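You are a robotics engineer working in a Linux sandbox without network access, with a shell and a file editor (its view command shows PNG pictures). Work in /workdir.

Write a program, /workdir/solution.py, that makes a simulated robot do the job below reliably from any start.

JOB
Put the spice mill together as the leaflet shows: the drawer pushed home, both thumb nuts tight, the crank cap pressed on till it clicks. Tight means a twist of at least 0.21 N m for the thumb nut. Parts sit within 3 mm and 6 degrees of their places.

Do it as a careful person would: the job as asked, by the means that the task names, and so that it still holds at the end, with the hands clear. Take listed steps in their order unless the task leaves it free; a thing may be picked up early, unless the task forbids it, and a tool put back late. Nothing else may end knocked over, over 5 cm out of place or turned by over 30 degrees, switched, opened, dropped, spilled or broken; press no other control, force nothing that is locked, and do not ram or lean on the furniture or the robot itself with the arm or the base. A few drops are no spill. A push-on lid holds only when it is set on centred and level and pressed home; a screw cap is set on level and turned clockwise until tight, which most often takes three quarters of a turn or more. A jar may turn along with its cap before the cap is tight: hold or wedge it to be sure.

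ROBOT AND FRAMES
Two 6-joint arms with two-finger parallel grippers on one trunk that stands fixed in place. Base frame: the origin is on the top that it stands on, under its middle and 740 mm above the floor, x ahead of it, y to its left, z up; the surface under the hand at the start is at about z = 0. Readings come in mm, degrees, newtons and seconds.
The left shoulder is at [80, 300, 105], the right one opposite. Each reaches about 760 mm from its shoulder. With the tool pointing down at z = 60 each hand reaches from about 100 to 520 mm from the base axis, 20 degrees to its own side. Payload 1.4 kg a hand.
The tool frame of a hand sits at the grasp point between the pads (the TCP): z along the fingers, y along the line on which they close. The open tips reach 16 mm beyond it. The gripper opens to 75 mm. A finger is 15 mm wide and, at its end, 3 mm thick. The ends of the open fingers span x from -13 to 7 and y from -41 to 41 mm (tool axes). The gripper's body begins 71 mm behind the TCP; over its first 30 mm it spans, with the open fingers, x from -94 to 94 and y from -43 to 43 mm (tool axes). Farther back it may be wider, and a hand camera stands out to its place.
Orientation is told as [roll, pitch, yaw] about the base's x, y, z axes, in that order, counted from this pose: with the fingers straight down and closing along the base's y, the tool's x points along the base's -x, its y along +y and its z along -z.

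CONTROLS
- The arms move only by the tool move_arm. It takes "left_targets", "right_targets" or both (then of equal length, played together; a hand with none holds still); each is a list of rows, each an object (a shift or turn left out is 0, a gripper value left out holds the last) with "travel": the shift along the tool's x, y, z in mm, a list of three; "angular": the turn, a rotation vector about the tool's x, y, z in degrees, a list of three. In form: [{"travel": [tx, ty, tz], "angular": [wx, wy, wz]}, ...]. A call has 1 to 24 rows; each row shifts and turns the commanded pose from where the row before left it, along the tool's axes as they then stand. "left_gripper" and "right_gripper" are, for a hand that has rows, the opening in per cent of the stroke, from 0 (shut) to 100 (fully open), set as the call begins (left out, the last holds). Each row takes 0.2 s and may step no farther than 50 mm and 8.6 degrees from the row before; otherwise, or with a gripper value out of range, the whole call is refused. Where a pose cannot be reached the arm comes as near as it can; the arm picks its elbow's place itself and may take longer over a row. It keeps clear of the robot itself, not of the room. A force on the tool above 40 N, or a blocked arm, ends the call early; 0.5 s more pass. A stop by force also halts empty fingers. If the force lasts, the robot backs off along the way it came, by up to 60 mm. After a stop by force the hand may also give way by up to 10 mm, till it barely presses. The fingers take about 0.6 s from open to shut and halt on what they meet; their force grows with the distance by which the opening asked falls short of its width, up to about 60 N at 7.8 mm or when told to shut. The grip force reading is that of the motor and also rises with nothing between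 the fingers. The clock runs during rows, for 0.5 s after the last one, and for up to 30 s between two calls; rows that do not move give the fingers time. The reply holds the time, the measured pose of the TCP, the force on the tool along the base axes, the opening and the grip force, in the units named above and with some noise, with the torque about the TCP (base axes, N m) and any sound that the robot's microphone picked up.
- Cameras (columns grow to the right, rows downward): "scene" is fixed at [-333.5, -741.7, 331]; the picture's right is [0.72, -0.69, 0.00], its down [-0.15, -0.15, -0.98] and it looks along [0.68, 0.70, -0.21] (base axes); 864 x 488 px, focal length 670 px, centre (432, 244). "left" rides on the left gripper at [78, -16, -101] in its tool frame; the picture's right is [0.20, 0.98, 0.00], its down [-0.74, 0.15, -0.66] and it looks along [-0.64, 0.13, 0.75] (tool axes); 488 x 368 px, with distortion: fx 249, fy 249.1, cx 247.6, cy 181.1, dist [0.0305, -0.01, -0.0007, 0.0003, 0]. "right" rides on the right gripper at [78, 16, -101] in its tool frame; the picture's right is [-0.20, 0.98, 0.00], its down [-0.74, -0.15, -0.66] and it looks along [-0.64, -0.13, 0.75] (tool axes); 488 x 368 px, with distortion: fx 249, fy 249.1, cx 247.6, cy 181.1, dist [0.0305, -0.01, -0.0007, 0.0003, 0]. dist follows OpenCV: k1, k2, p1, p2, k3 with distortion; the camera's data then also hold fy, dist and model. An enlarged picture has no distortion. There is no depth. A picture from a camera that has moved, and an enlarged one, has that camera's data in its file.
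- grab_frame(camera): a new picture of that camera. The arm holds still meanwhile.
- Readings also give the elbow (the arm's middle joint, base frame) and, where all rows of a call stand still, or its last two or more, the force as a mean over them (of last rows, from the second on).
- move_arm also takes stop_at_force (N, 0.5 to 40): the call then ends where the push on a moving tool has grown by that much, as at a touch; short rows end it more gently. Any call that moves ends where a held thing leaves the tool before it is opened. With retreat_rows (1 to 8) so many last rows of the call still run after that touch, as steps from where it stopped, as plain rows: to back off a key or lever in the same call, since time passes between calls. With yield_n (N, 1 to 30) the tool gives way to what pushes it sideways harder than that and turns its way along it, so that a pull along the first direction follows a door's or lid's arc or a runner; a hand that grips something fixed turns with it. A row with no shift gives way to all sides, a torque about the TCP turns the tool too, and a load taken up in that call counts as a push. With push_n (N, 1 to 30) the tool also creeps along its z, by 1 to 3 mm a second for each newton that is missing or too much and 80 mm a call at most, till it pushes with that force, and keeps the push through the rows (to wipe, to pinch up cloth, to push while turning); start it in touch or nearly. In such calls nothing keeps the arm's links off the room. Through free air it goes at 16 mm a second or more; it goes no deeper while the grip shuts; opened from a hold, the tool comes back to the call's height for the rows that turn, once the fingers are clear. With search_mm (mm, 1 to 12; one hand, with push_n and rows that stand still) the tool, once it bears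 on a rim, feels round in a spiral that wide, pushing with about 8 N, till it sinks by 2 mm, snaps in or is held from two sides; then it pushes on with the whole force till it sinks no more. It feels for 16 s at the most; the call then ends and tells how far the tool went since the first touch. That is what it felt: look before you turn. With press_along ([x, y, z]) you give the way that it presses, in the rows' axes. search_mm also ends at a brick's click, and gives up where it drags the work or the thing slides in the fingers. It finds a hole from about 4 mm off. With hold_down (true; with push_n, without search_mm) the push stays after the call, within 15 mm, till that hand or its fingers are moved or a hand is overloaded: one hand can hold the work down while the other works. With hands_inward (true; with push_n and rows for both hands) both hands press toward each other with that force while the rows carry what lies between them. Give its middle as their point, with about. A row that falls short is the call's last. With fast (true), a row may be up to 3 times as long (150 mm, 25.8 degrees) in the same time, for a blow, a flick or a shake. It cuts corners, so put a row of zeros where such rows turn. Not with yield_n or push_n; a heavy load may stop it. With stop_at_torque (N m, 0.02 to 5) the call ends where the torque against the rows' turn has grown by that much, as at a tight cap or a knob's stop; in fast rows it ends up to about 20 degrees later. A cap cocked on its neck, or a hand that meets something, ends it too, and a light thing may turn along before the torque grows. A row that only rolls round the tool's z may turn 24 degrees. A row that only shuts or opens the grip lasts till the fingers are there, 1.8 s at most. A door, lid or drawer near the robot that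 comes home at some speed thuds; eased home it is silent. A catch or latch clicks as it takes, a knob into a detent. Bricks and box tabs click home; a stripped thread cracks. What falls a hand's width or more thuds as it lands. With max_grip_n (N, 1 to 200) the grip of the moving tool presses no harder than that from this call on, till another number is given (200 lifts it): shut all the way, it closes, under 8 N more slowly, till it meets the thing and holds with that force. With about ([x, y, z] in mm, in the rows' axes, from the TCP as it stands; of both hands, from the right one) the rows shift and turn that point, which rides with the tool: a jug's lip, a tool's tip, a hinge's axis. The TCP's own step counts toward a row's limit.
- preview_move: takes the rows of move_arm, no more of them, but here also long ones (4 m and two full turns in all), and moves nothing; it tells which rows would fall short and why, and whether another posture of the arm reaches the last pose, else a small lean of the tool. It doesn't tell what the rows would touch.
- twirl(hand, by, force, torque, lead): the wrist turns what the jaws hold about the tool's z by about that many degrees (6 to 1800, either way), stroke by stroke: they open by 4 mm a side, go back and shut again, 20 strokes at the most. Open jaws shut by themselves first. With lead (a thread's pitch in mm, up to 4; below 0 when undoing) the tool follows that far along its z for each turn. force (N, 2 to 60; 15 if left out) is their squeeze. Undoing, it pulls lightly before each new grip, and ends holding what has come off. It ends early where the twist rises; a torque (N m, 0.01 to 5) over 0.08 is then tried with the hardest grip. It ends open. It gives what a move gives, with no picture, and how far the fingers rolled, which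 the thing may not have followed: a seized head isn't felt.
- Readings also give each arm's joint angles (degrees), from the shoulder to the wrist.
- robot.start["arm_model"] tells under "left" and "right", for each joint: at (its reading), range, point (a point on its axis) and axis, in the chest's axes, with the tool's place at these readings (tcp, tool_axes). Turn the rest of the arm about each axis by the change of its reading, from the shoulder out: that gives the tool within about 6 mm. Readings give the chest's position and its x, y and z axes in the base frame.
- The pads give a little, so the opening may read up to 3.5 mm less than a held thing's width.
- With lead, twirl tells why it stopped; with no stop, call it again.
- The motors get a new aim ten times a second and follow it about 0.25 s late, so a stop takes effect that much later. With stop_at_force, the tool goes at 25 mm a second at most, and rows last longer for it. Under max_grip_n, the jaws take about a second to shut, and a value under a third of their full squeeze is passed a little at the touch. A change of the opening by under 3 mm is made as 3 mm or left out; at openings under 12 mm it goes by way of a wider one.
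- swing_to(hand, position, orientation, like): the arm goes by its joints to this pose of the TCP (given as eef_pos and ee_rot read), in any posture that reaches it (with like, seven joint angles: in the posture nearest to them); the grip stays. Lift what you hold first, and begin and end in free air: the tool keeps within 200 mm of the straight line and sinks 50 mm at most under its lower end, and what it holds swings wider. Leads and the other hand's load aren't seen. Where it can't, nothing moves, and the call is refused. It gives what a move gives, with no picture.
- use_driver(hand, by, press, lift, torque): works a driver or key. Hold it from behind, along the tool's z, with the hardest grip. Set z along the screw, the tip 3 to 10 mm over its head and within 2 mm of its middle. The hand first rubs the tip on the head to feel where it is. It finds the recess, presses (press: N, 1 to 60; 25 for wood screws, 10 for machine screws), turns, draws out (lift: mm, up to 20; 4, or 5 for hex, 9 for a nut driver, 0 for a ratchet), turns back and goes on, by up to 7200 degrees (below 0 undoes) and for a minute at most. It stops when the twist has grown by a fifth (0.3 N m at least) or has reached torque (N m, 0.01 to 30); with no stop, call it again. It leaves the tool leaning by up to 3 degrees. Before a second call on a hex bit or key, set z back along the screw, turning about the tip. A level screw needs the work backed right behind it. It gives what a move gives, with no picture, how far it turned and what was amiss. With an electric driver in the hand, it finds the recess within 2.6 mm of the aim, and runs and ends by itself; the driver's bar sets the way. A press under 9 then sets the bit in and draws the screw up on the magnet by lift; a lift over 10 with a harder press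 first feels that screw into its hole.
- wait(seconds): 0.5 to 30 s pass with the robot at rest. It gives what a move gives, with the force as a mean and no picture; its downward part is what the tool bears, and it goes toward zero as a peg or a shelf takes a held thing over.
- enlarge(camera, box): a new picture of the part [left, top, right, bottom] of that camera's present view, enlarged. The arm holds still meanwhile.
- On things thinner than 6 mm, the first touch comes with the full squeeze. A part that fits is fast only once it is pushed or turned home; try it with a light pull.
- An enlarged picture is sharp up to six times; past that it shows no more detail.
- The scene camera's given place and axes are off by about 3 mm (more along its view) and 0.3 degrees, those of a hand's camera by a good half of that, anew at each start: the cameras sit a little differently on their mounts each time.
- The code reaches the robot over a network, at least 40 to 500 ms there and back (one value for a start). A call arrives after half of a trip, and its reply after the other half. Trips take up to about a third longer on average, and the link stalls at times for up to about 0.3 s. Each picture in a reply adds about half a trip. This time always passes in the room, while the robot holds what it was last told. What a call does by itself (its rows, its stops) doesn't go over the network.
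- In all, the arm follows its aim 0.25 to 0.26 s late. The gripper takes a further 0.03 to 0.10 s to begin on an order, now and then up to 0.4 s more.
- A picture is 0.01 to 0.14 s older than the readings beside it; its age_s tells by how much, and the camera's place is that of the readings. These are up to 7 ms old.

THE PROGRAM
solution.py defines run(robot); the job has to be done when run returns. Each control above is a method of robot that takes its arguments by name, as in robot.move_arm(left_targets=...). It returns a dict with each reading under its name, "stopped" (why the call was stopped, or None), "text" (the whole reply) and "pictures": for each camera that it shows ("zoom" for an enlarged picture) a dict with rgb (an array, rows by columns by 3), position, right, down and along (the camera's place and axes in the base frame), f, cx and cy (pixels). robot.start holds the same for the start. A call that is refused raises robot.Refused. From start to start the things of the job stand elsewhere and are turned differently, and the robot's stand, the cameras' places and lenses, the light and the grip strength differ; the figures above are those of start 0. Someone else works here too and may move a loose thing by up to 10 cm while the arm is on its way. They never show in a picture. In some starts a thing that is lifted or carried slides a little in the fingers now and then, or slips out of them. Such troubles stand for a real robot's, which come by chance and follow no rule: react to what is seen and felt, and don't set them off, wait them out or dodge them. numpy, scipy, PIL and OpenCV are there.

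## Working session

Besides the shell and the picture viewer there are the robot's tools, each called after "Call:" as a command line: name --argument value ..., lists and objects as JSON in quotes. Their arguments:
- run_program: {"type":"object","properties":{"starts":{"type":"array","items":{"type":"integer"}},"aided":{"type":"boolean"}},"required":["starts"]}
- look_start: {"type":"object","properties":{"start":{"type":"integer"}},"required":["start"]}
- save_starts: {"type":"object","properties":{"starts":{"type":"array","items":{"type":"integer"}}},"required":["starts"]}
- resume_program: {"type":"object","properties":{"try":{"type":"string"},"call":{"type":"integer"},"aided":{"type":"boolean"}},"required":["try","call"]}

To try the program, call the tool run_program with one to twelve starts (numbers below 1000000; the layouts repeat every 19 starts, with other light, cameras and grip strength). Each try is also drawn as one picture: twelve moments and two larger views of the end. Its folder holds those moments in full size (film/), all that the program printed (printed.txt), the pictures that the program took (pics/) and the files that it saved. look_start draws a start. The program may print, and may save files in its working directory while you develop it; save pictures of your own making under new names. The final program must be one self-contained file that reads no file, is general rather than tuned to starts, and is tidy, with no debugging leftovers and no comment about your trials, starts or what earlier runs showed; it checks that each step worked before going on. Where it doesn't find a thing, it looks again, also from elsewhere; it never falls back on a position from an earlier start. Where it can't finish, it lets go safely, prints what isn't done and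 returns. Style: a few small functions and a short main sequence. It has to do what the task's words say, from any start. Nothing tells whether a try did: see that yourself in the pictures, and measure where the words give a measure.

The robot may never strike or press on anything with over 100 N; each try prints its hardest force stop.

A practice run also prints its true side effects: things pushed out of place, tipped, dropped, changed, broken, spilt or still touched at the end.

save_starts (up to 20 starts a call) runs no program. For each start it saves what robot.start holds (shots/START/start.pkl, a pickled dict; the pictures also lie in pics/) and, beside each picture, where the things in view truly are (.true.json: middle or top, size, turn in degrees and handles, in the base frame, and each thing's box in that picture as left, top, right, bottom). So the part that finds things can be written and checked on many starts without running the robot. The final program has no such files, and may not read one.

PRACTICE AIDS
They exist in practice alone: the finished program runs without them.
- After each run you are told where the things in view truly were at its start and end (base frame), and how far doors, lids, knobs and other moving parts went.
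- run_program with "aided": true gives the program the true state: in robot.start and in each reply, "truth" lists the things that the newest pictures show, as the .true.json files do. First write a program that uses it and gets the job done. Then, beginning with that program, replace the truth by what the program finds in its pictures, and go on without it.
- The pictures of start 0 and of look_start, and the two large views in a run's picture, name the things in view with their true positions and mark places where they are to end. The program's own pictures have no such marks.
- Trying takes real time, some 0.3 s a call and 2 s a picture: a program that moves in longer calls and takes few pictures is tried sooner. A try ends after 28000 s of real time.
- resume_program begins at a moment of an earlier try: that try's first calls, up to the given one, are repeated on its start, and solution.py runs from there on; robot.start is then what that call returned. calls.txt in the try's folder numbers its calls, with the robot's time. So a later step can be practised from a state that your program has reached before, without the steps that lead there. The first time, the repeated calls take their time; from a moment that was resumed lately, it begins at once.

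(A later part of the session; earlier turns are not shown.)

```bash
cd /workdir; cat src/40_arm.py src/70_plan.py
```

```text
# ---------------------------------------------------------------- arms

DOWN = turn(Y, 180)
UPPER_ARM, FOREARM, ELBOW_BEND, WRIST = 264.0, 252.24, 13.76, 74.0
FLANGE_TO_TCP = shift(44.0, 0, 166.1)
LIMITS = np.array([(-140, 140), (-52, 116), (30, 173), (-87, 87), (-87, 87), (-117, 117)], float)
REST = np.array([0.0, -38, 102, 58, 0, 0])
FRICTION = np.array([0.33, 0.6, 0.3, 0.45, 0.35, 0.4])
STIFFNESS = np.array([1.4, 1.4, 1.4, 0.175, 0.175, 0.175])
STROKE = 75.0


def frames(joints):
    """Frames of shoulder, elbow, wrist, flange and tool, from the foot of the arm."""
    q = np.moveaxis(joints, -1, 0)
    shoulder = turn(Z, q[0]) @ shift(20, 0, 105)
    elbow = shoulder @ turn(Y, q[1]) @ shift(z=UPPER_ARM)
    wrist = elbow @ turn(Y, q[2] - ELBOW_BEND) @ shift(z=FOREARM)
    flange = wrist @ turn(Y, q[3] + ELBOW_BEND) @ shift(z=WRIST)
    return shoulder, elbow, wrist, flange, flange @ turn(X, -q[4]) @ turn(Z, -q[5]) @ FLANGE_TO_TCP


def joints_for(tool):
    """The joint angles for a tool pose given from the foot of the arm; nan where there are none."""
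    x, y, z = np.moveaxis((tool @ inverse(FLANGE_TO_TCP))[..., :3, 3], -1, 0)
    heading = np.degrees(np.arctan2(y, x))
    axes = turn(Z, -heading) @ tool
    pitch = np.arctan2(axes[..., 0, 2], axes[..., 2, 2]) % (2 * np.pi)
    out, up = np.hypot(x, y) - 20 - WRIST * np.sin(pitch), z - 105 - WRIST * np.cos(pitch)
    cosine = (out ** 2 + up ** 2 - UPPER_ARM ** 2 - FOREARM ** 2) / (2 * UPPER_ARM * FOREARM)
    bend = np.arccos(np.where(abs(cosine) < 1, cosine, np.nan))
    lean = np.arctan2(out, up) - np.arctan2(FOREARM * np.sin(bend), UPPER_ARM + FOREARM * cosine)
    rest = np.stack([lean, bend, pitch - lean - bend, np.arcsin(axes[..., 1, 2].clip(-1, 1)),
                     -np.arctan2(axes[..., 1, 0], axes[..., 1, 1])], -1)
    return np.concatenate([heading[..., None], np.degrees(rest) + (0, ELBOW_BEND, -ELBOW_BEND, 0, 0)], -1)


def leeway(joints):
    """Degrees to the nearest joint limit; negative out of reach."""
    return np.nan_to_num(np.minimum(joints - LIMITS[:, 0], LIMITS[:, 1] - joints).min(-1), nan=-99)


def sag(joints):
    """How far the links bend beyond the motors under their weight."""
    q = np.radians(np.moveaxis(joints, -1, 0))
    pitch = q[1] + q[2] + q[3]
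    hand = 1.44 * np.sin(pitch)
    forearm = hand + 4.85 * np.sin(q[1] + q[2] - np.radians(ELBOW_BEND))
    sideways = np.sin(q[4]) * np.cos(pitch)
    return np.stack([0 * hand, 0.04 * (forearm + 8.2 * np.sin(q[1])), 0.07 * forearm, 0.2 * hand,
                     0.2 * sideways + 0.12 * np.tanh(10 * sideways), 0 * hand], -1)


def strain(joints, point, force):
    """How far the aims of the motors must lead for a force (N) at this point of the tool frame."""
    joints = np.asarray(joints)[..., None, :]
    rates = apply(frames(joints + np.eye(6) / 10)[-1], point) - apply(frames(joints)[-1], point)
    return np.degrees(rates @ force) / 100 / STIFFNESS


def strides(path):
    """How far the tool shifts and turns from each row of joint angles to the next."""
    poses = frames(np.array(path))[-1]
    return length(untwist(inverse(poses[:-1]) @ poses[1:]).reshape(-1, 2, 3))


class Arm:
    """One arm: its readings, its calibration, its hand camera and its plain moves."""

    ERROR_SIZES = np.r_[10, 10, 4, 1, 1, 0.1, [2.0] * 6, [1.2] * 3, [0.15] * 3]

    def __init__(self, robot, name):
        self.robot, self.name, self.partner = robot, name, None
        side = 1 if name == "left" else -1
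        self.foot, self.rest = shift(60, 300 * side, 0), REST + (25 * side, 0, 0, 0, 0, 0)
        self.errors, self.sightings = np.zeros(18), []
        self.leads, self.adrift = np.array([FRICTION, -FRICTION]), False
        self.load, self.in_hand, self.holding_gap = None, np.eye(4), 0.0
        self.note(robot.start)
        self.aim = self.goal = self.motors
        self.commanded = frames(self.aim)[-1]
        self.lens = robot.start["pictures"][name]
        self.mount = self.given_mount = inverse(self.foot @ frames(self.motors)[-1]) @ camera_pose(self.lens)

    def note(self, reply):
        pose = shift(*reply[self.name + "_eef_pos"])
        pose[:3, :3] = Rotation.from_euler("xyz", reply[self.name + "_ee_rot"], degrees=True).as_matrix()
        self.motors = joints_for(inverse(self.foot) @ pose @ DOWN)
        self.gap, self.reply = reply[self.name + "_finger_gap"], reply
        if self.load:
            self.load.pose = self.tool @ self.in_hand

    def call(self, control, **arguments):
        try:
            return getattr(self.robot, control)(**arguments)
        except self.robot.Refused as refusal:
            raise Trouble(f"{control} was refused: {refusal}") from refusal

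    @property
    def has_lost_load(self):
        return self.load and (self.gap < self.holding_gap - 4 or "left the tool" in self.reply["text"])

    @property
    def joints(self):
        """The motor angles less the play of the first joint."""
        return self.motors - (0.15 * np.tanh(10 * (self.aim[0] - self.motors[0])), 0, 0, 0, 0, 0)

    def links(self, joints, errors=None):
        errors = self.errors if errors is None else errors
        foot = self.foot @ twist(errors[:6])
        return [foot @ frame for frame in frames(joints + errors[6:12] + sag(joints))]

    @property
    def tool(self):
        return self.links(self.joints)[-1]

    def solve(self, tool):
        joints = joints_for(inverse(self.foot @ twist(self.errors[:6])) @ tool) - self.errors[6:12]
        return joints - sag(joints)

    def learn(self):
        """Fits the errors of the arm and of its camera's mount to the measured camera poses."""
        joints, cameras = (np.array(column) for column in zip(*self.sightings))

        def misses(errors):
            expected = self.links(joints, errors)[-1] @ self.given_mount @ twist(errors[12:])
            miss = untwist(inverse(expected) @ cameras) / (0.6, 0.6, 0.6, 0.12, 0.12, 0.12)
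            return np.r_[miss.ravel(), errors / self.ERROR_SIZES]
        self.errors = least_squares(misses, self.errors, loss="soft_l1", f_scale=2, max_nfev=30).x
        self.mount = self.given_mount @ twist(self.errors[12:])

    def bodies(self, joints, gap=None):
        """The limbs, the palm and the fingers as bodies."""
        *links, tool = self.links(joints)
        fingers = tool @ shift(y=np.array([0.5, -0.5]) * (gap or self.gap))
        return [Body(*piece) for piece in zip([*LIMBS, PALM, *FINGERS], [*links, tool, tool, *fingers])]

    def picture(self, target=None, radius=0.0):
        """A view from the hand camera: the whole picture, or the part round a target, enlarged."""
        camera, blockers = self.tool @ self.mount, self.bodies(self.joints)[-3:]
        if target is None:
            picture = self.call("grab_frame", camera=self.name)["pictures"][self.name]
        else:
            lens = self.lens
            size, (x, y, depth) = np.array(lens["rgb"].shape[1::-1]), apply(inverse(camera), target)
            half = size / 2 * np.clip(2 * lens["f"] * radius / max(depth, 1) / size[1], 1 / 6, 0.95)
            middle = np.clip(np.array([x, y]) / max(depth, 1) * lens["f"] + (lens["cx"], lens["cy"]), half, size - half)
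            corners = [int(value) for value in np.r_[middle - half, middle + half]]
            picture = self.call("enlarge", camera=self.name, box=corners)["pictures"]["zoom"]
            blockers += self.partner.bodies(self.partner.joints)[-3:]
        return View(picture, camera, blockers)

    def row(self, tool):
        """The row that takes the commanded pose to this one, rounded as the robot rounds it, so that nothing drifts."""
        step = untwist(inverse(self.commanded) @ tool)
        travel, angular = step[:3].round(1), step[3:].round(2)
        self.commanded = self.commanded @ twist(np.r_[travel, angular])
        return {"travel": travel.tolist(), "angular": angular.tolist()}

    def send(self, aims, opening=None):
        """Commands the joint angles, one row each, after setting the opening (mm)."""
        aims = np.array([self.aim, *aims])
        counts = (strides(aims) / (48, 8.3)).max(1).astype(int) + 1
        aims = np.concatenate([np.linspace(a, b, count + 1)[1:] for a, b, count in zip(aims, aims[1:], counts)])
        for first in range(0, len(aims), 24):
            orders = {self.name + "_targets": [self.row(tool) for tool in frames(aims[first:first + 24])[-1]]}
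            if opening is not None and first == 0:
                orders[self.name + "_gripper"] = float(np.clip(100 * opening / STROKE, 0, 100))
            reply = self.call("move_arm", **orders)
            self.aim = np.array(aims[:first + 24][-1])
            self.note(reply)
            if reply["stopped"] or "out of reach" in reply["text"]:
                self.aim, self.goal, self.adrift = self.motors, self.motors, True
                self.commanded = frames(self.aim)[-1]
                raise Trouble(f"the {self.name} arm stopped: {reply['stopped'] or 'out of reach'}")
            if self.has_lost_load:
                raise Trouble(f"the {self.load.name} has slipped out of the fingers")

    def play(self, path, opening=None, push=(0, 0, 0), free=False):
        """Follows the joint angles of the path, with aims that allow for friction, the load and a push (N).

        A move through free air also teaches the arm how far each joint has to be led either way.
        """
        path = np.array(path)
        rising = 0.5 + 0.5 * np.tanh(np.diff([self.joints, *path], axis=0) / 0.1)
        shares = np.stack([rising, 1 - rising], 1)
        aims = path + (shares * self.leads).sum(1)
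        if self.load:
            aims += strain(path, apply(self.in_hand, self.load.shape.middle), self.load.weight * UP + push)
        self.goal = path[-1]
        self.send([*np.linspace(self.aim, aims[0], int(abs(aims[0] - self.aim).max() / 3) + 3)[1:-1], *aims], opening)
        if free:
            self.leads = (self.leads + 0.35 * shares[-1] * (self.goal - self.joints).clip(-1, 1)).clip(-1.5, 1.5)

    def glide(self, *waypoints, pace=1.0):
        """Goes through the waypoints on straight lines in joint space."""
        path = [self.goal]
        for goal in waypoints:
            rows = 40 * (strides(np.linspace(path[-1], goal, 41)) / (33, 6)).max() / pace
            path += list(np.linspace(path[-1], goal, int(rows) + 2)[1:])
        self.play(path[1:], free=not self.adrift)
        if abs(self.goal - self.joints).max() > 3.5 and not self.adrift:
            self.play(path[::-1])
            raise Trouble(f"the {self.name} arm has met something on its way")
        if self.adrift:
            self.reset_aim()

    def line(self, *tools, step=10.0, **options):
        """Goes through the poses on straight lines."""
        poses = [self.tool]
        for tool in tools:
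            start, way = poses[-1], untwist(inverse(poses[-1]) @ tool)
            rows = int(max(length(way[:3]), 3 * length(way[3:])) / step) + 1
            poses += [start @ twist(way * (k + 1) / rows) for k in range(rows)]
        path = self.solve(np.array(poses[1:]))
        if leeway(path).min() < -1:
            raise Trouble(f"the {self.name} arm cannot reach that far")
        self.play(path, **options)

    def reach(self, tool):
        """Goes straight to the pose through free air, and nudges till it is there or near enough."""
        for tolerance in (1.0, 1.2, 1.5, 2.0, 2.5, 3.0):
            self.line(tool, free=True)
            if length(untwist(inverse(tool) @ self.tool) * (1, 1, 1, 0.5, 0.5, 0.5)) < tolerance:
                return

    def reset_aim(self):
        """Commands the aim outright: after a stop it is known only roughly."""
        pose = self.foot @ frames(self.aim)[-1] @ DOWN
        angles = Rotation.from_matrix(pose[:3, :3]).as_euler("xyz", degrees=True)
        self.note(self.call("swing_to", hand=self.name, position=pose[:3, 3].tolist(), orientation=angles.tolist()))
        self.commanded, self.adrift = frames(self.aim)[-1], False

    def grip(self, opening):
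        self.send([self.aim] * 2, opening)


# ---------------------------------------------------------------- planning

BACK, LIFT, HOVER = shift(z=-45), shift(z=[22, 45]), 18.0
Grips = namedtuple("Grips", "arm grasps widths ratings")
Pick = namedtuple("Pick", "rating arm tool grasp width")


def rate(arm, stations, bodies, spare=0.0):
    """How comfortably the arm takes each candidate through the stations (tool poses, gaps); -inf if not."""
    room, margin = np.full((2, len(stations[0][0])), 99.0)
    for tools, _ in stations:
        margin = np.minimum(margin, leeway(arm.solve(tools)) - 2)
    for tools, gaps in stations:
        alive = np.minimum(room, margin) > spare
        room[alive] = np.minimum(room[alive], clearance(arm, arm.solve(tools[alive]), gaps[alive], bodies, enough=4))
    stretch = length(stations[0][0][:, :3, 3] - arm.foot[:3, 3]) / 150
    ratings = 3 * np.sqrt(abs(room - spare)) + margin.clip(0, 15) / 5 - stretch
    return np.where(np.minimum(room, margin) > spare, ratings, -np.inf)


def opened(widths, slack):
    return np.minimum(widths + slack, STROKE)


def all_grips(cell, part):
    """Every grasp of the part for each arm; after a mishap, other ones are favoured."""
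    ratings = part.merits + RANDOM.normal(0, min(part.mishaps, 2), len(part.merits))
    return [Grips(arm, part.grasps, part.widths, ratings) for arm in cell.arms]


def one_grip(arm, grasp, width):
    return Grips(arm, grasp[None], np.array([width]), np.zeros(1))


def rerated(grips, ratings):
    """Those of the grips that are any good with these ratings added."""
    good = np.isfinite(grips.ratings + ratings)
    return Grips(grips.arm, grips.grasps[good], grips.widths[good], (grips.ratings + ratings)[good])


def rate_picks(cell, part, grips, carry=LIFT, giver=()):
    """The rating and the best tool pose of each grasp, for taking the part through the motions of carry.

    giver holds the bodies of the other arm if that is holding the part out.
    """
    arm, turns = grips.arm, part.spins
    if part.name in REVERSIBLE and not part.placed and part.pose[Z, Z] < 0.9:
        turns = combine([np.eye(4), twist((0, 0, 0, 180, 0, 0), part.shape.middle)], turns)
    tools, widths = combine(part.pose, turns, grips.grasps), np.tile(grips.widths, len(turns))
    gaps = opened(widths, part.slack)
    stations = [(tools, gaps + 2), (tools, widths + 4), (tools @ shift(z=-20), gaps + 4), (tools @ BACK, gaps + 10)]
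    ratings = rate(arm, stations, [*giver, *cell.when_alone(arm)])
    good = np.isfinite(ratings)
    carried = rate(arm, [(motion @ tools[good], widths[good] + 6) for motion in carry], cell.when_alone(arm, part))
    ratings[good] = np.minimum(ratings[good], carried)
    ratings, tools = ratings.reshape(len(turns), len(grips.grasps)), tools.reshape(len(turns), len(grips.grasps), 4, 4)
    return ratings.max(0), tools[ratings.argmax(0), np.arange(len(grips.grasps))]


def best_pick(cell, part, choices, carry=LIFT, giver=()):
    """The best way to take the part with one of these sets of grips; None if there is none."""
    picks = [Pick(rating + merit, grips.arm, tool, grasp, width) for grips in choices
             for rating, tool, grasp, width, merit in zip(*rate_picks(cell, part, grips, carry, giver), *grips[1:])]
    return max((pick for pick in picks if np.isfinite(pick.rating)), key=lambda pick: pick.rating, default=None)


def on_way(cell, part, distance):
    """The pose of the part so far before its seat."""
    return cell.mill.pose @ part.seat @ shift(*np.multiply.outer(part.way, distance))


def way_in(cell, part, drop):
    """Poses of the part from where its approach begins to where it is let go."""
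    first = part.gates[0][0] + HOVER
    return on_way(cell, part, np.linspace(first, drop, int((first - drop) / 30) + 2))


def rate_placings(cell, part, grips, spare=0.0):
    """The rating of each grasp for putting the part on, with the best spin of the part and the best drop."""
    widths, ratings = np.tile(grips.widths, len(part.spins)), []
    for drop in part.stops:
        way = [combine(pose, part.spins, grips.grasps) for pose in way_in(cell, part, drop)]
        stations = [(way[-1], opened(widths, 10)), *((tools, widths) for tools in way), (way[-1] @ BACK, opened(widths, 10))]
        ratings.append(rate(grips.arm, stations, cell.when_alone(grips.arm, part), spare) - drop / 8)
    ratings = np.reshape(ratings, (len(part.stops) * len(part.spins), len(grips.grasps)))
    drop, spin = np.divmod(ratings.argmax(0), len(part.spins))
    return ratings.max(0), part.spins[spin], part.stops[drop]


def placeable(cell, part, choices):
    return [rerated(grips, rate_placings(cell, part, grips)[0]) for grips in choices]


def resting_poses(cell, part):
    """Poses in which the part would lie still on a free and level spot."""
    low, high = np.add.outer((-390, 390), cell.mill.pose[Y, 3])
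    draws = np.random.default_rng(part.mishaps).uniform((190, low, 0), (450, high, 360), (400, 3))
    cloud, things = part.shape.cloud(6), cell.things(part)
    for k, (x, y, yaw) in enumerate(draws):
        pose = shift(x, y) @ turn(Z, yaw) @ turn(Y, part.rests[k % len(part.rests)]) @ shift(*-part.shape.middle)
        points = apply(pose, cloud)
        heights = cell.ground(points + 12 * unit((points - (x, y, 0)) * (1, 1, 0)))
        rise = heights[0] - points[:, Z].min()
        if np.ptp(heights) == 0 and all(body.distance(points + (rise + 7) * UP).min() > (6 if body in cell.boards else 20) for body in things):
            yield shift(z=rise) @ pose


def stopovers(cell, part, holds, wishes):
    """Pairs of picks: one of the holds that sets the part down, and one of the wishes that takes it up again."""
    for part.pose in resting_poses(cell, part):
        give = best_pick(cell, part, holds)
        yield give, give and best_pick(cell, part, wishes)


def handovers(cell, part, holds, wishes):
    """Pairs of picks: one of the holds that offers the part in the air, and one of the other arm's wishes."""
    draws = RANDOM.uniform((220, -150, 180, 0, 20, 0), (420, 150, 340, 360, 120, 360), (4000, 6)).T
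    for tool in shift(*draws[:3]) @ turn(Z, draws[3]) @ turn(Y, draws[4]) @ DOWN @ turn(Z, draws[5]):
        for (arm, grasps, widths, ratings), wished in product(holds, wishes):
            joints = arm.solve(tool)
            if arm is not wished.arm and len(grasps) and len(wished.grasps) and leeway(joints) > 8:
                k, bodies = RANDOM.integers(len(grasps)), cell.when_alone(arm, part)
                part.pose = tool @ inverse(grasps[k])
                if clearance(arm, joints[None], STROKE, bodies, apply(inverse(grasps[k]), part.shape.cloud(6)), 30)[0] > 25:
                    yield (Pick(ratings[k], arm, tool, grasps[k], widths[k]),
                           best_pick(cell, part, [wished], [np.eye(4)], arm.bodies(joints, widths[k] + 4)))


def best_relay(cell, part, relays, holds, wishes):
    """The best of the first pairs of picks that the relays give; None if there are none."""
    start = part.pose
    pairs = list(islice((pair for pair in relays(cell, part, holds, wishes) if all(pair)), 8))
    part.pose = start
    return max(pairs, key=lambda pair: pair[0].rating + pair[1].rating, default=None)


def plan_pick(cell, part):
    """A pick that lets the part be put on, or else one from which a better grasp can be got."""
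    wishes = None
    for part.slack in SLACKS:
        holds = [rerated(grips, rate_picks(cell, part, grips)[0]) for grips in all_grips(cell, part)]
        if pick := best_pick(cell, part, placeable(cell, part, holds)):
            return pick
        wishes = wishes or placeable(cell, part, all_grips(cell, part))
        for relays in (stopovers, handovers) if any(len(grips.grasps) for grips in holds) else ():
            if pair := best_relay(cell, part, relays, holds, wishes):
                return best_pick(cell, part, [one_grip(pair[0].arm, pair[0].grasp, pair[0].width)])
    raise Trouble(f"there is no way to get the {part.name} into a grasp that puts it on")
```

```bash
cd /workdir; cat src/50_cell.py src/90_main.py
```

```text
# ---------------------------------------------------------------- keeping clear

def finger_spheres():
    rows = []
    for z in (14.9, 11, 7, 2, -4, -11, -20, -30, -42):
        radius, back = max(1.5, 0.62 * np.interp(z, FINGER_Z, FINGER_THICK)), np.interp(z, FINGER_Z, FINGER_BACK)
        count = int((6 - back) / max(3.5, 1.6 * radius)) + 1
        rows += [(x, radius, z, radius) for x in np.linspace(6 - 0.7 * radius, back + 0.9 * radius, count)]
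    return np.array(rows)


FINGER_SPHERES = finger_spheres()
HAND_SPHERES = np.array([
    *FINGER_SPHERES, *(FINGER_SPHERES * (1, -1, 1, 1)),
    *((x, y, -63.5, 6.5) for x in np.linspace(-91, 2, 9) for y in np.linspace(-39, 39, 8)),
    *((x, y, -82, 19) for x in np.linspace(-80, -9, 4) for y in (-28, 0, 28)),
    *((-44, 0, z, 37) for z in (-105, -130, -155, -180)), (-85, 0, -100, 24)])
JAW_SIDES = np.r_[np.repeat((0.5, -0.5), len(FINGER_SPHERES)), np.zeros(len(HAND_SPHERES) - 2 * len(FINGER_SPHERES))]


def hand_spheres(arm, gaps, cargo):
    """Centres in the tool frame, for each gap, and radii that cover the hand, its camera and its cargo."""
    camera = apply(arm.mount, (0, 0, -10))
    centres = HAND_SPHERES[:, :3] + np.multiply.outer(np.outer(gaps, JAW_SIDES), (0, 1, 0))
    rest = np.r_[np.linspace((-16, 0, -121), camera, 8), cargo]
    return (np.concatenate([centres, np.broadcast_to(rest, (len(gaps), *rest.shape))], 1),
            np.r_[HAND_SPHERES[:, 3], [11] * 7, 23, np.full(len(cargo), 4.0)])


def link_spheres(links):
    """Centres and radii that cover base, upper arm, forearm and wrist."""
    shoulder, elbow, wrist, flange, _ = links
    spots = [(shoulder, (-20, 0, -60), 50), (shoulder, (0, 0, 0), 50),
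             *((elbow, (0, 0, z), 40) for z in (-220, -176, -132, -88, -44)), (elbow, (0, 0, 0), 50),
             *((wrist, (x, 0, z), 38) for x, z in ((-52, -215), (-44, -175), (-33, -130), (-22, -85), (-11, -42))),
             (wrist, (0, 0, 0), 45), (flange, (-66, 0, 0), 46)]
    return np.stack([apply(frame, spot) for frame, spot, _ in spots], -2), np.array([r for *_, r in spots], float)


def clearance(arm, joints, gaps, bodies, cargo=np.zeros((0, 3)), enough=12.0):
    """The room, up to enough mm, that the arm has at each row of joints; negative on a collision."""
    room = np.full(len(joints), -99.0)
    within = leeway(joints) >= 0
    if not within.any():
        return room
    links = arm.links(joints[within])
    centres, radii = hand_spheres(arm, np.broadcast_to(gaps, len(joints))[within], cargo)
    hand, (limbs, limb_radii) = apply(links[-1], centres), link_spheres(links)
    coarse = (radii > 15) | (np.arange(len(radii)) % 9 == 0)
    least = (length(hand[:, coarse, None] - limbs[:, None, :10]) - radii[coarse, None] - limb_radii[:10]).min((1, 2)) - 9
    points, radii = np.concatenate([hand, limbs[:, 4:]], 1), np.r_[radii, limb_radii[4:] + 5]
    least = np.minimum(least, (points[..., 2] - radii).min(1))
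    for body in bodies:
        near = (least > -3) & (body.distance(links[-1][:, :3, 3], 0) < 450)
        if near.any():
            least[near] = np.minimum(least[near], (body.distance(points[near], radii + enough) - radii).min(1))
    room[within] = least.clip(None, enough)
    return room


def detours(start, goal, is_free):
    """Lists of waypoints to try between two rows of joint angles, the plainest first."""
    yield []
    mix = RANDOM.random((300, 1))
    vias = start * mix + goal * (1 - mix) + RANDOM.normal(size=(300, 6)) * 14 - (0, 14, 6, 0, 0, 0)
    vias = vias[is_free(vias)]
    vias = vias[np.argsort(abs(vias - start).max(1) + abs(vias - goal).max(1))]
    up, down = (end - (0, 12, 4, 4, 0, 0) for end in (start, goal))
    tucked = [np.r_[end[0], REST[1:4], end[4:]] for end in (start, goal)]
    yield from [*([via] for via in vias[:30:2]), [up, down], tucked, [up, *tucked, down]]
    yield from [*([up, via, down] for via in vias[:30]), *([via] for via in vias[30::3])]


class Cell:
    """Both arms and all that is known to stand round them."""

    def __init__(self, robot):
        left, right = self.arms = [Arm(robot, name) for name in ("left", "right")]
        left.partner, right.partner = right, left
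        self.mill, self.backdrop, self.unseen = Body(MILL, None), Body(BACKDROP, None), Body(UNSEEN, np.eye(4))
        self.boards = [Body(BURR_BOARD, None), Body(PARTS_BOARD, None)]
        self.parts = parts_list()

    def part(self, name):
        return next(part for part in self.parts if part.name == name)

    def holder(self, part):
        return next((arm for arm in self.arms if arm.load is part), None)

    def occluders(self, *without):
        return [body for body in (self.mill, *self.boards, *self.parts) if body.pose is not None and body not in without]

    def things(self, *without):
        keep_out = [body for body in (self.backdrop, self.unseen, Body(STAND, np.eye(4))) if body.pose is not None]
        maybe_on = [Body(part.shape, self.mill.pose @ part.seat) for part in self.parts if part.pose is None and part.mishaps]
        return self.occluders(*without) + keep_out + maybe_on

    def around(self, arm, *without):
        """All that this arm may run into."""
        return self.things(arm.load, *without) + arm.partner.bodies(arm.partner.joints)

    def when_alone(self, arm, *without):
        """All that this arm may run into once the other one is parked."""
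        return self.things(*without) + arm.partner.bodies(arm.partner.rest)[:2]

    @property
    def built(self):
        return [self.mill, *(part for part in self.parts if part.placed)]

    def ground(self, points):
        """The height of the table, of a board or of the rests on it under each point."""
        height = np.zeros(len(points))
        for board in (board for board in self.boards if board.pose is not None):
            local = apply(inverse(board.pose), points)[:, :2]
            for low, high in ((piece.min(0), piece.max(0)) for piece in board.shape.pieces if len(piece) == 8):
                height = np.maximum(height, high[Z] * ((local > low[:2] + 2) & (local < high[:2] - 2)).all(1))
        return height

    def move_mill(self, motion):
        for body in self.built:
            body.pose = motion @ body.pose

    def route(self, arm, goal, margins=(11, 7, 4, 2)):
        """Waypoints from the arm's aim to the goal that keep clear of everything by one of the margins."""
        bodies = self.around(arm)
        cargo = apply(arm.in_hand, arm.load.shape.cloud(6)) if arm.load else np.zeros((0, 3))

        def room(joints):
            return clearance(arm, joints, arm.gap, bodies, cargo)

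        def is_clear(margin, *waypoints):
            path = np.concatenate([np.linspace(a, b, int(abs(b - a).max() / 2) + 2)
                                   for a, b in zip(waypoints, waypoints[1:])])
            tools = frames(path)[-1][:, :3, 3]
            needed = (ends[:, None] - 1 + length(tools - tools[[0, -1], None]) / 7).min(0).clip(None, margin)
            return all((room(path[k::4]) >= needed[k::4]).all() for k in range(min(4, len(path))))

        start = arm.goal.clip(*LIMITS.T)
        ends = room(np.array([start, goal])).clip(None, 5)
        for margin in margins:
            for waypoints in detours(start, goal, lambda vias: room(vias) > margin):
                if is_clear(margin, start, *waypoints, goal):
                    return [*waypoints, goal]
        raise Trouble(f"the {arm.name} arm finds no clear way")

    def travel(self, arm, goal):
        arm.glide(*self.route(arm, goal), pace=0.8 if arm.load else 1.0)

    def park(self, arm):
        if abs(arm.rest - arm.goal).max() > 1:
            self.travel(arm, arm.rest)

    def viewpoints(self, arm, target, distances, count=16000):
        """Joint angles and camera places that have the target in the free part of the picture, and their faults.

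        It counts as a fault if the target lies far aside in the picture or is farther off than the distances.
        """
        spread = RANDOM.uniform(-1, 1, (7, count))
        tools = turn(Z, 180 * spread[0]) @ turn(Y, 80 * abs(spread[1])) @ DOWN @ turn(Z, 180 * spread[2])
        sight = unit(np.c_[0.6 * spread[3] * abs(spread[3]), -0.38 + 0.1 * spread[4], np.ones(count)])
        spots = apply(arm.mount, sight * np.interp(spread[5], (-1, 0.5, 1), (*distances, 1.5 * distances[1]))[:, None])
        tools[:, :3, 3] = target - (tools[:, :3, :3] @ spots[..., None])[..., 0]
        joints, faults = arm.solve(tools), 2 * (abs(sight[:, X]) - 0.2).clip(0) + 2 * (spread[5] - 0.5).clip(0)
        within = leeway(joints) > 3
        return joints[within], (tools[within] @ arm.mount)[:, :3, 3], faults[within]

    def look_from(self, arm, target, distances, merit, spare=10.0, keep_off=(), subject=None):
        """Takes the arm to the clear viewpoint that has the most merit(directions to the eye)."""
        joints, eyes, faults = self.viewpoints(arm, target, distances)
        order = np.argsort(abs(joints - arm.goal).max(1) / 250 + faults - merit(unit(eyes - target)))
        bodies, margin = self.around(arm), 11
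        for batch in np.array_split(order, len(order) // 40 + 1):
            for i in batch[clearance(arm, joints[batch], arm.gap, [*bodies, *keep_off], enough=spare + 1) > spare]:
                if not any(body.hides(eyes[i], target[None], 3.0)[0] and body.distance(target[None])[0] > 5
                           for body in bodies + arm.bodies(joints[i])[:3] if body is not subject):
                    try:
                        route = self.route(arm, joints[i], [margin])
                    except Trouble:
                        margin -= 1
                        break
                    return arm.glide(*route)
            if margin < 2:
                break
        raise Trouble(f"the {arm.name} arm finds no place to look from")

    def overlook(self, target, merit):
        """Takes the nearer arm to where it sees the target from afar, and gives that arm."""
        arm = self.arms[int(target[Y] < 0)]
        self.park(arm.partner)
        self.look_from(arm, target, (310, 420), merit, spare=20)
        return arm


# ---------------------------------------------------------------- the job

def withdraw(cell, arm):
    """Brings a hand out into free air. It keeps a loose part that it still holds, and lets go of all else."""
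    if arm.has_lost_load or arm.load and arm.load.placed:
        arm.load = None
    if not arm.load and clearance(arm, arm.joints[None].clip(*LIMITS.T), arm.gap, cell.things())[0] < 11:
        with suppress(Trouble):
            let_go(arm, 14)


def review_mill(cell, part):
    """Views from both hands of the way to the part's seat. A mill that has been moved is found again."""
    farthest = part.gates[0][0]
    for _ in range(2):
        target = apply(on_way(cell, part, farthest / 3), part.mark)
        views = look_round(cell, target, (200, 300), 75 + farthest / 2, part)
        with suppress(Trouble):
            return anchor(cell, views, target, part)
        cell.move_mill(find_mill(cell) @ inverse(cell.mill.pose))
        cell.park(cell.arms[1])
    raise Trouble("the mill cannot be made out")


def recover(cell, part, may_be_lost):
    """After a mishap, frees the hands and looks where the mill and the part are now."""
    part.mishaps += 1
    if part.pose is not None:
        part.whereabouts = np.r_[part.middle[:2], BOARD_TOP]
    for arm in cell.arms:
        withdraw(cell, arm)
    for arm in sorted(cell.arms, key=lambda arm: bool(arm.load)):
        cell.park(arm)
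    if length(part.whereabouts - cell.mill.pose[:3, 3]) < 180:
        views = review_mill(cell, part)
        if not cell.holder(part) and find_on_mill(cell, part, views, np.arange(-part.stops[0], part.gates[0][0], 2)):
            return
    if (arm := cell.holder(part)) and not check_hold(cell, arm) and put_down(cell, arm, [present_grip(arm)]):
        part.whereabouts = np.r_[part.middle[:2], BOARD_TOP]
    if may_be_lost and not cell.holder(part):
        part.pose, part.placed = None, False


def persist(cell, step, part):
    """Does one step of the job, and after a mishap takes stock and tries again."""
    for attempt in range(7):
        try:
            if attempt:
                recover(cell, part, step is fit_part)
            return step(cell, part)
        except (Trouble, ValueError) as trouble:
            print(f"{part.name}: {trouble}")
            note("TROUBLE", part.name, str(trouble), "" if isinstance(trouble, Trouble) else __import__("traceback").format_exc())
    raise Trouble(f"{step.__name__} failed for the {part.name}")


def fit_part(cell, part):
    put_on(cell, part)
    push_home(cell, part)


def square_shaft(cell, shaft):
    turn_square(cell, shaft, square_yaw, 4)


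def square_crank(cell, crank):
    turn_square(cell, crank, crank_yaw, 2)


def job_steps(cell):
    drawer, bush, shaft, *frame, nut, other_nut, spacer, ring, crank, cap = cell.parts
    return [*((fit_part, part) for part in (drawer, bush, shaft, *frame, nut, other_nut)),
            (tighten, nut), (tighten, other_nut), (tighten, nut), (fit_part, spacer), (fit_part, ring),
            (square_shaft, shaft), (fit_part, crank), (fit_part, cap), (press_on, cap), (square_crank, crank)]


def stand_down(cell):
    """Sets down what a hand still holds, and takes both hands clear."""
    for arm in cell.arms:
        with suppress(Trouble):
            withdraw(cell, arm)
            if arm.load:
                put_down(cell, arm, [present_grip(arm)])
    for arm in cell.arms:
        with suppress(Trouble):
            cell.park(arm)


def run(robot):
    cell = Cell(robot)
    steps = job_steps(cell)
    try:
        for arm in cell.arms:
            rise(arm)
        prepare(cell)
        survey_table(cell)
        while steps:
            persist(cell, *steps[0])
            steps.pop(0)
        print("The spice mill is put together.")
    except Trouble as trouble:
        print(f"Given up: {trouble}. Not done:", ", ".join(f"{step.__name__} ({part.name})" for step, part in steps))
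    stand_down(cell)
```

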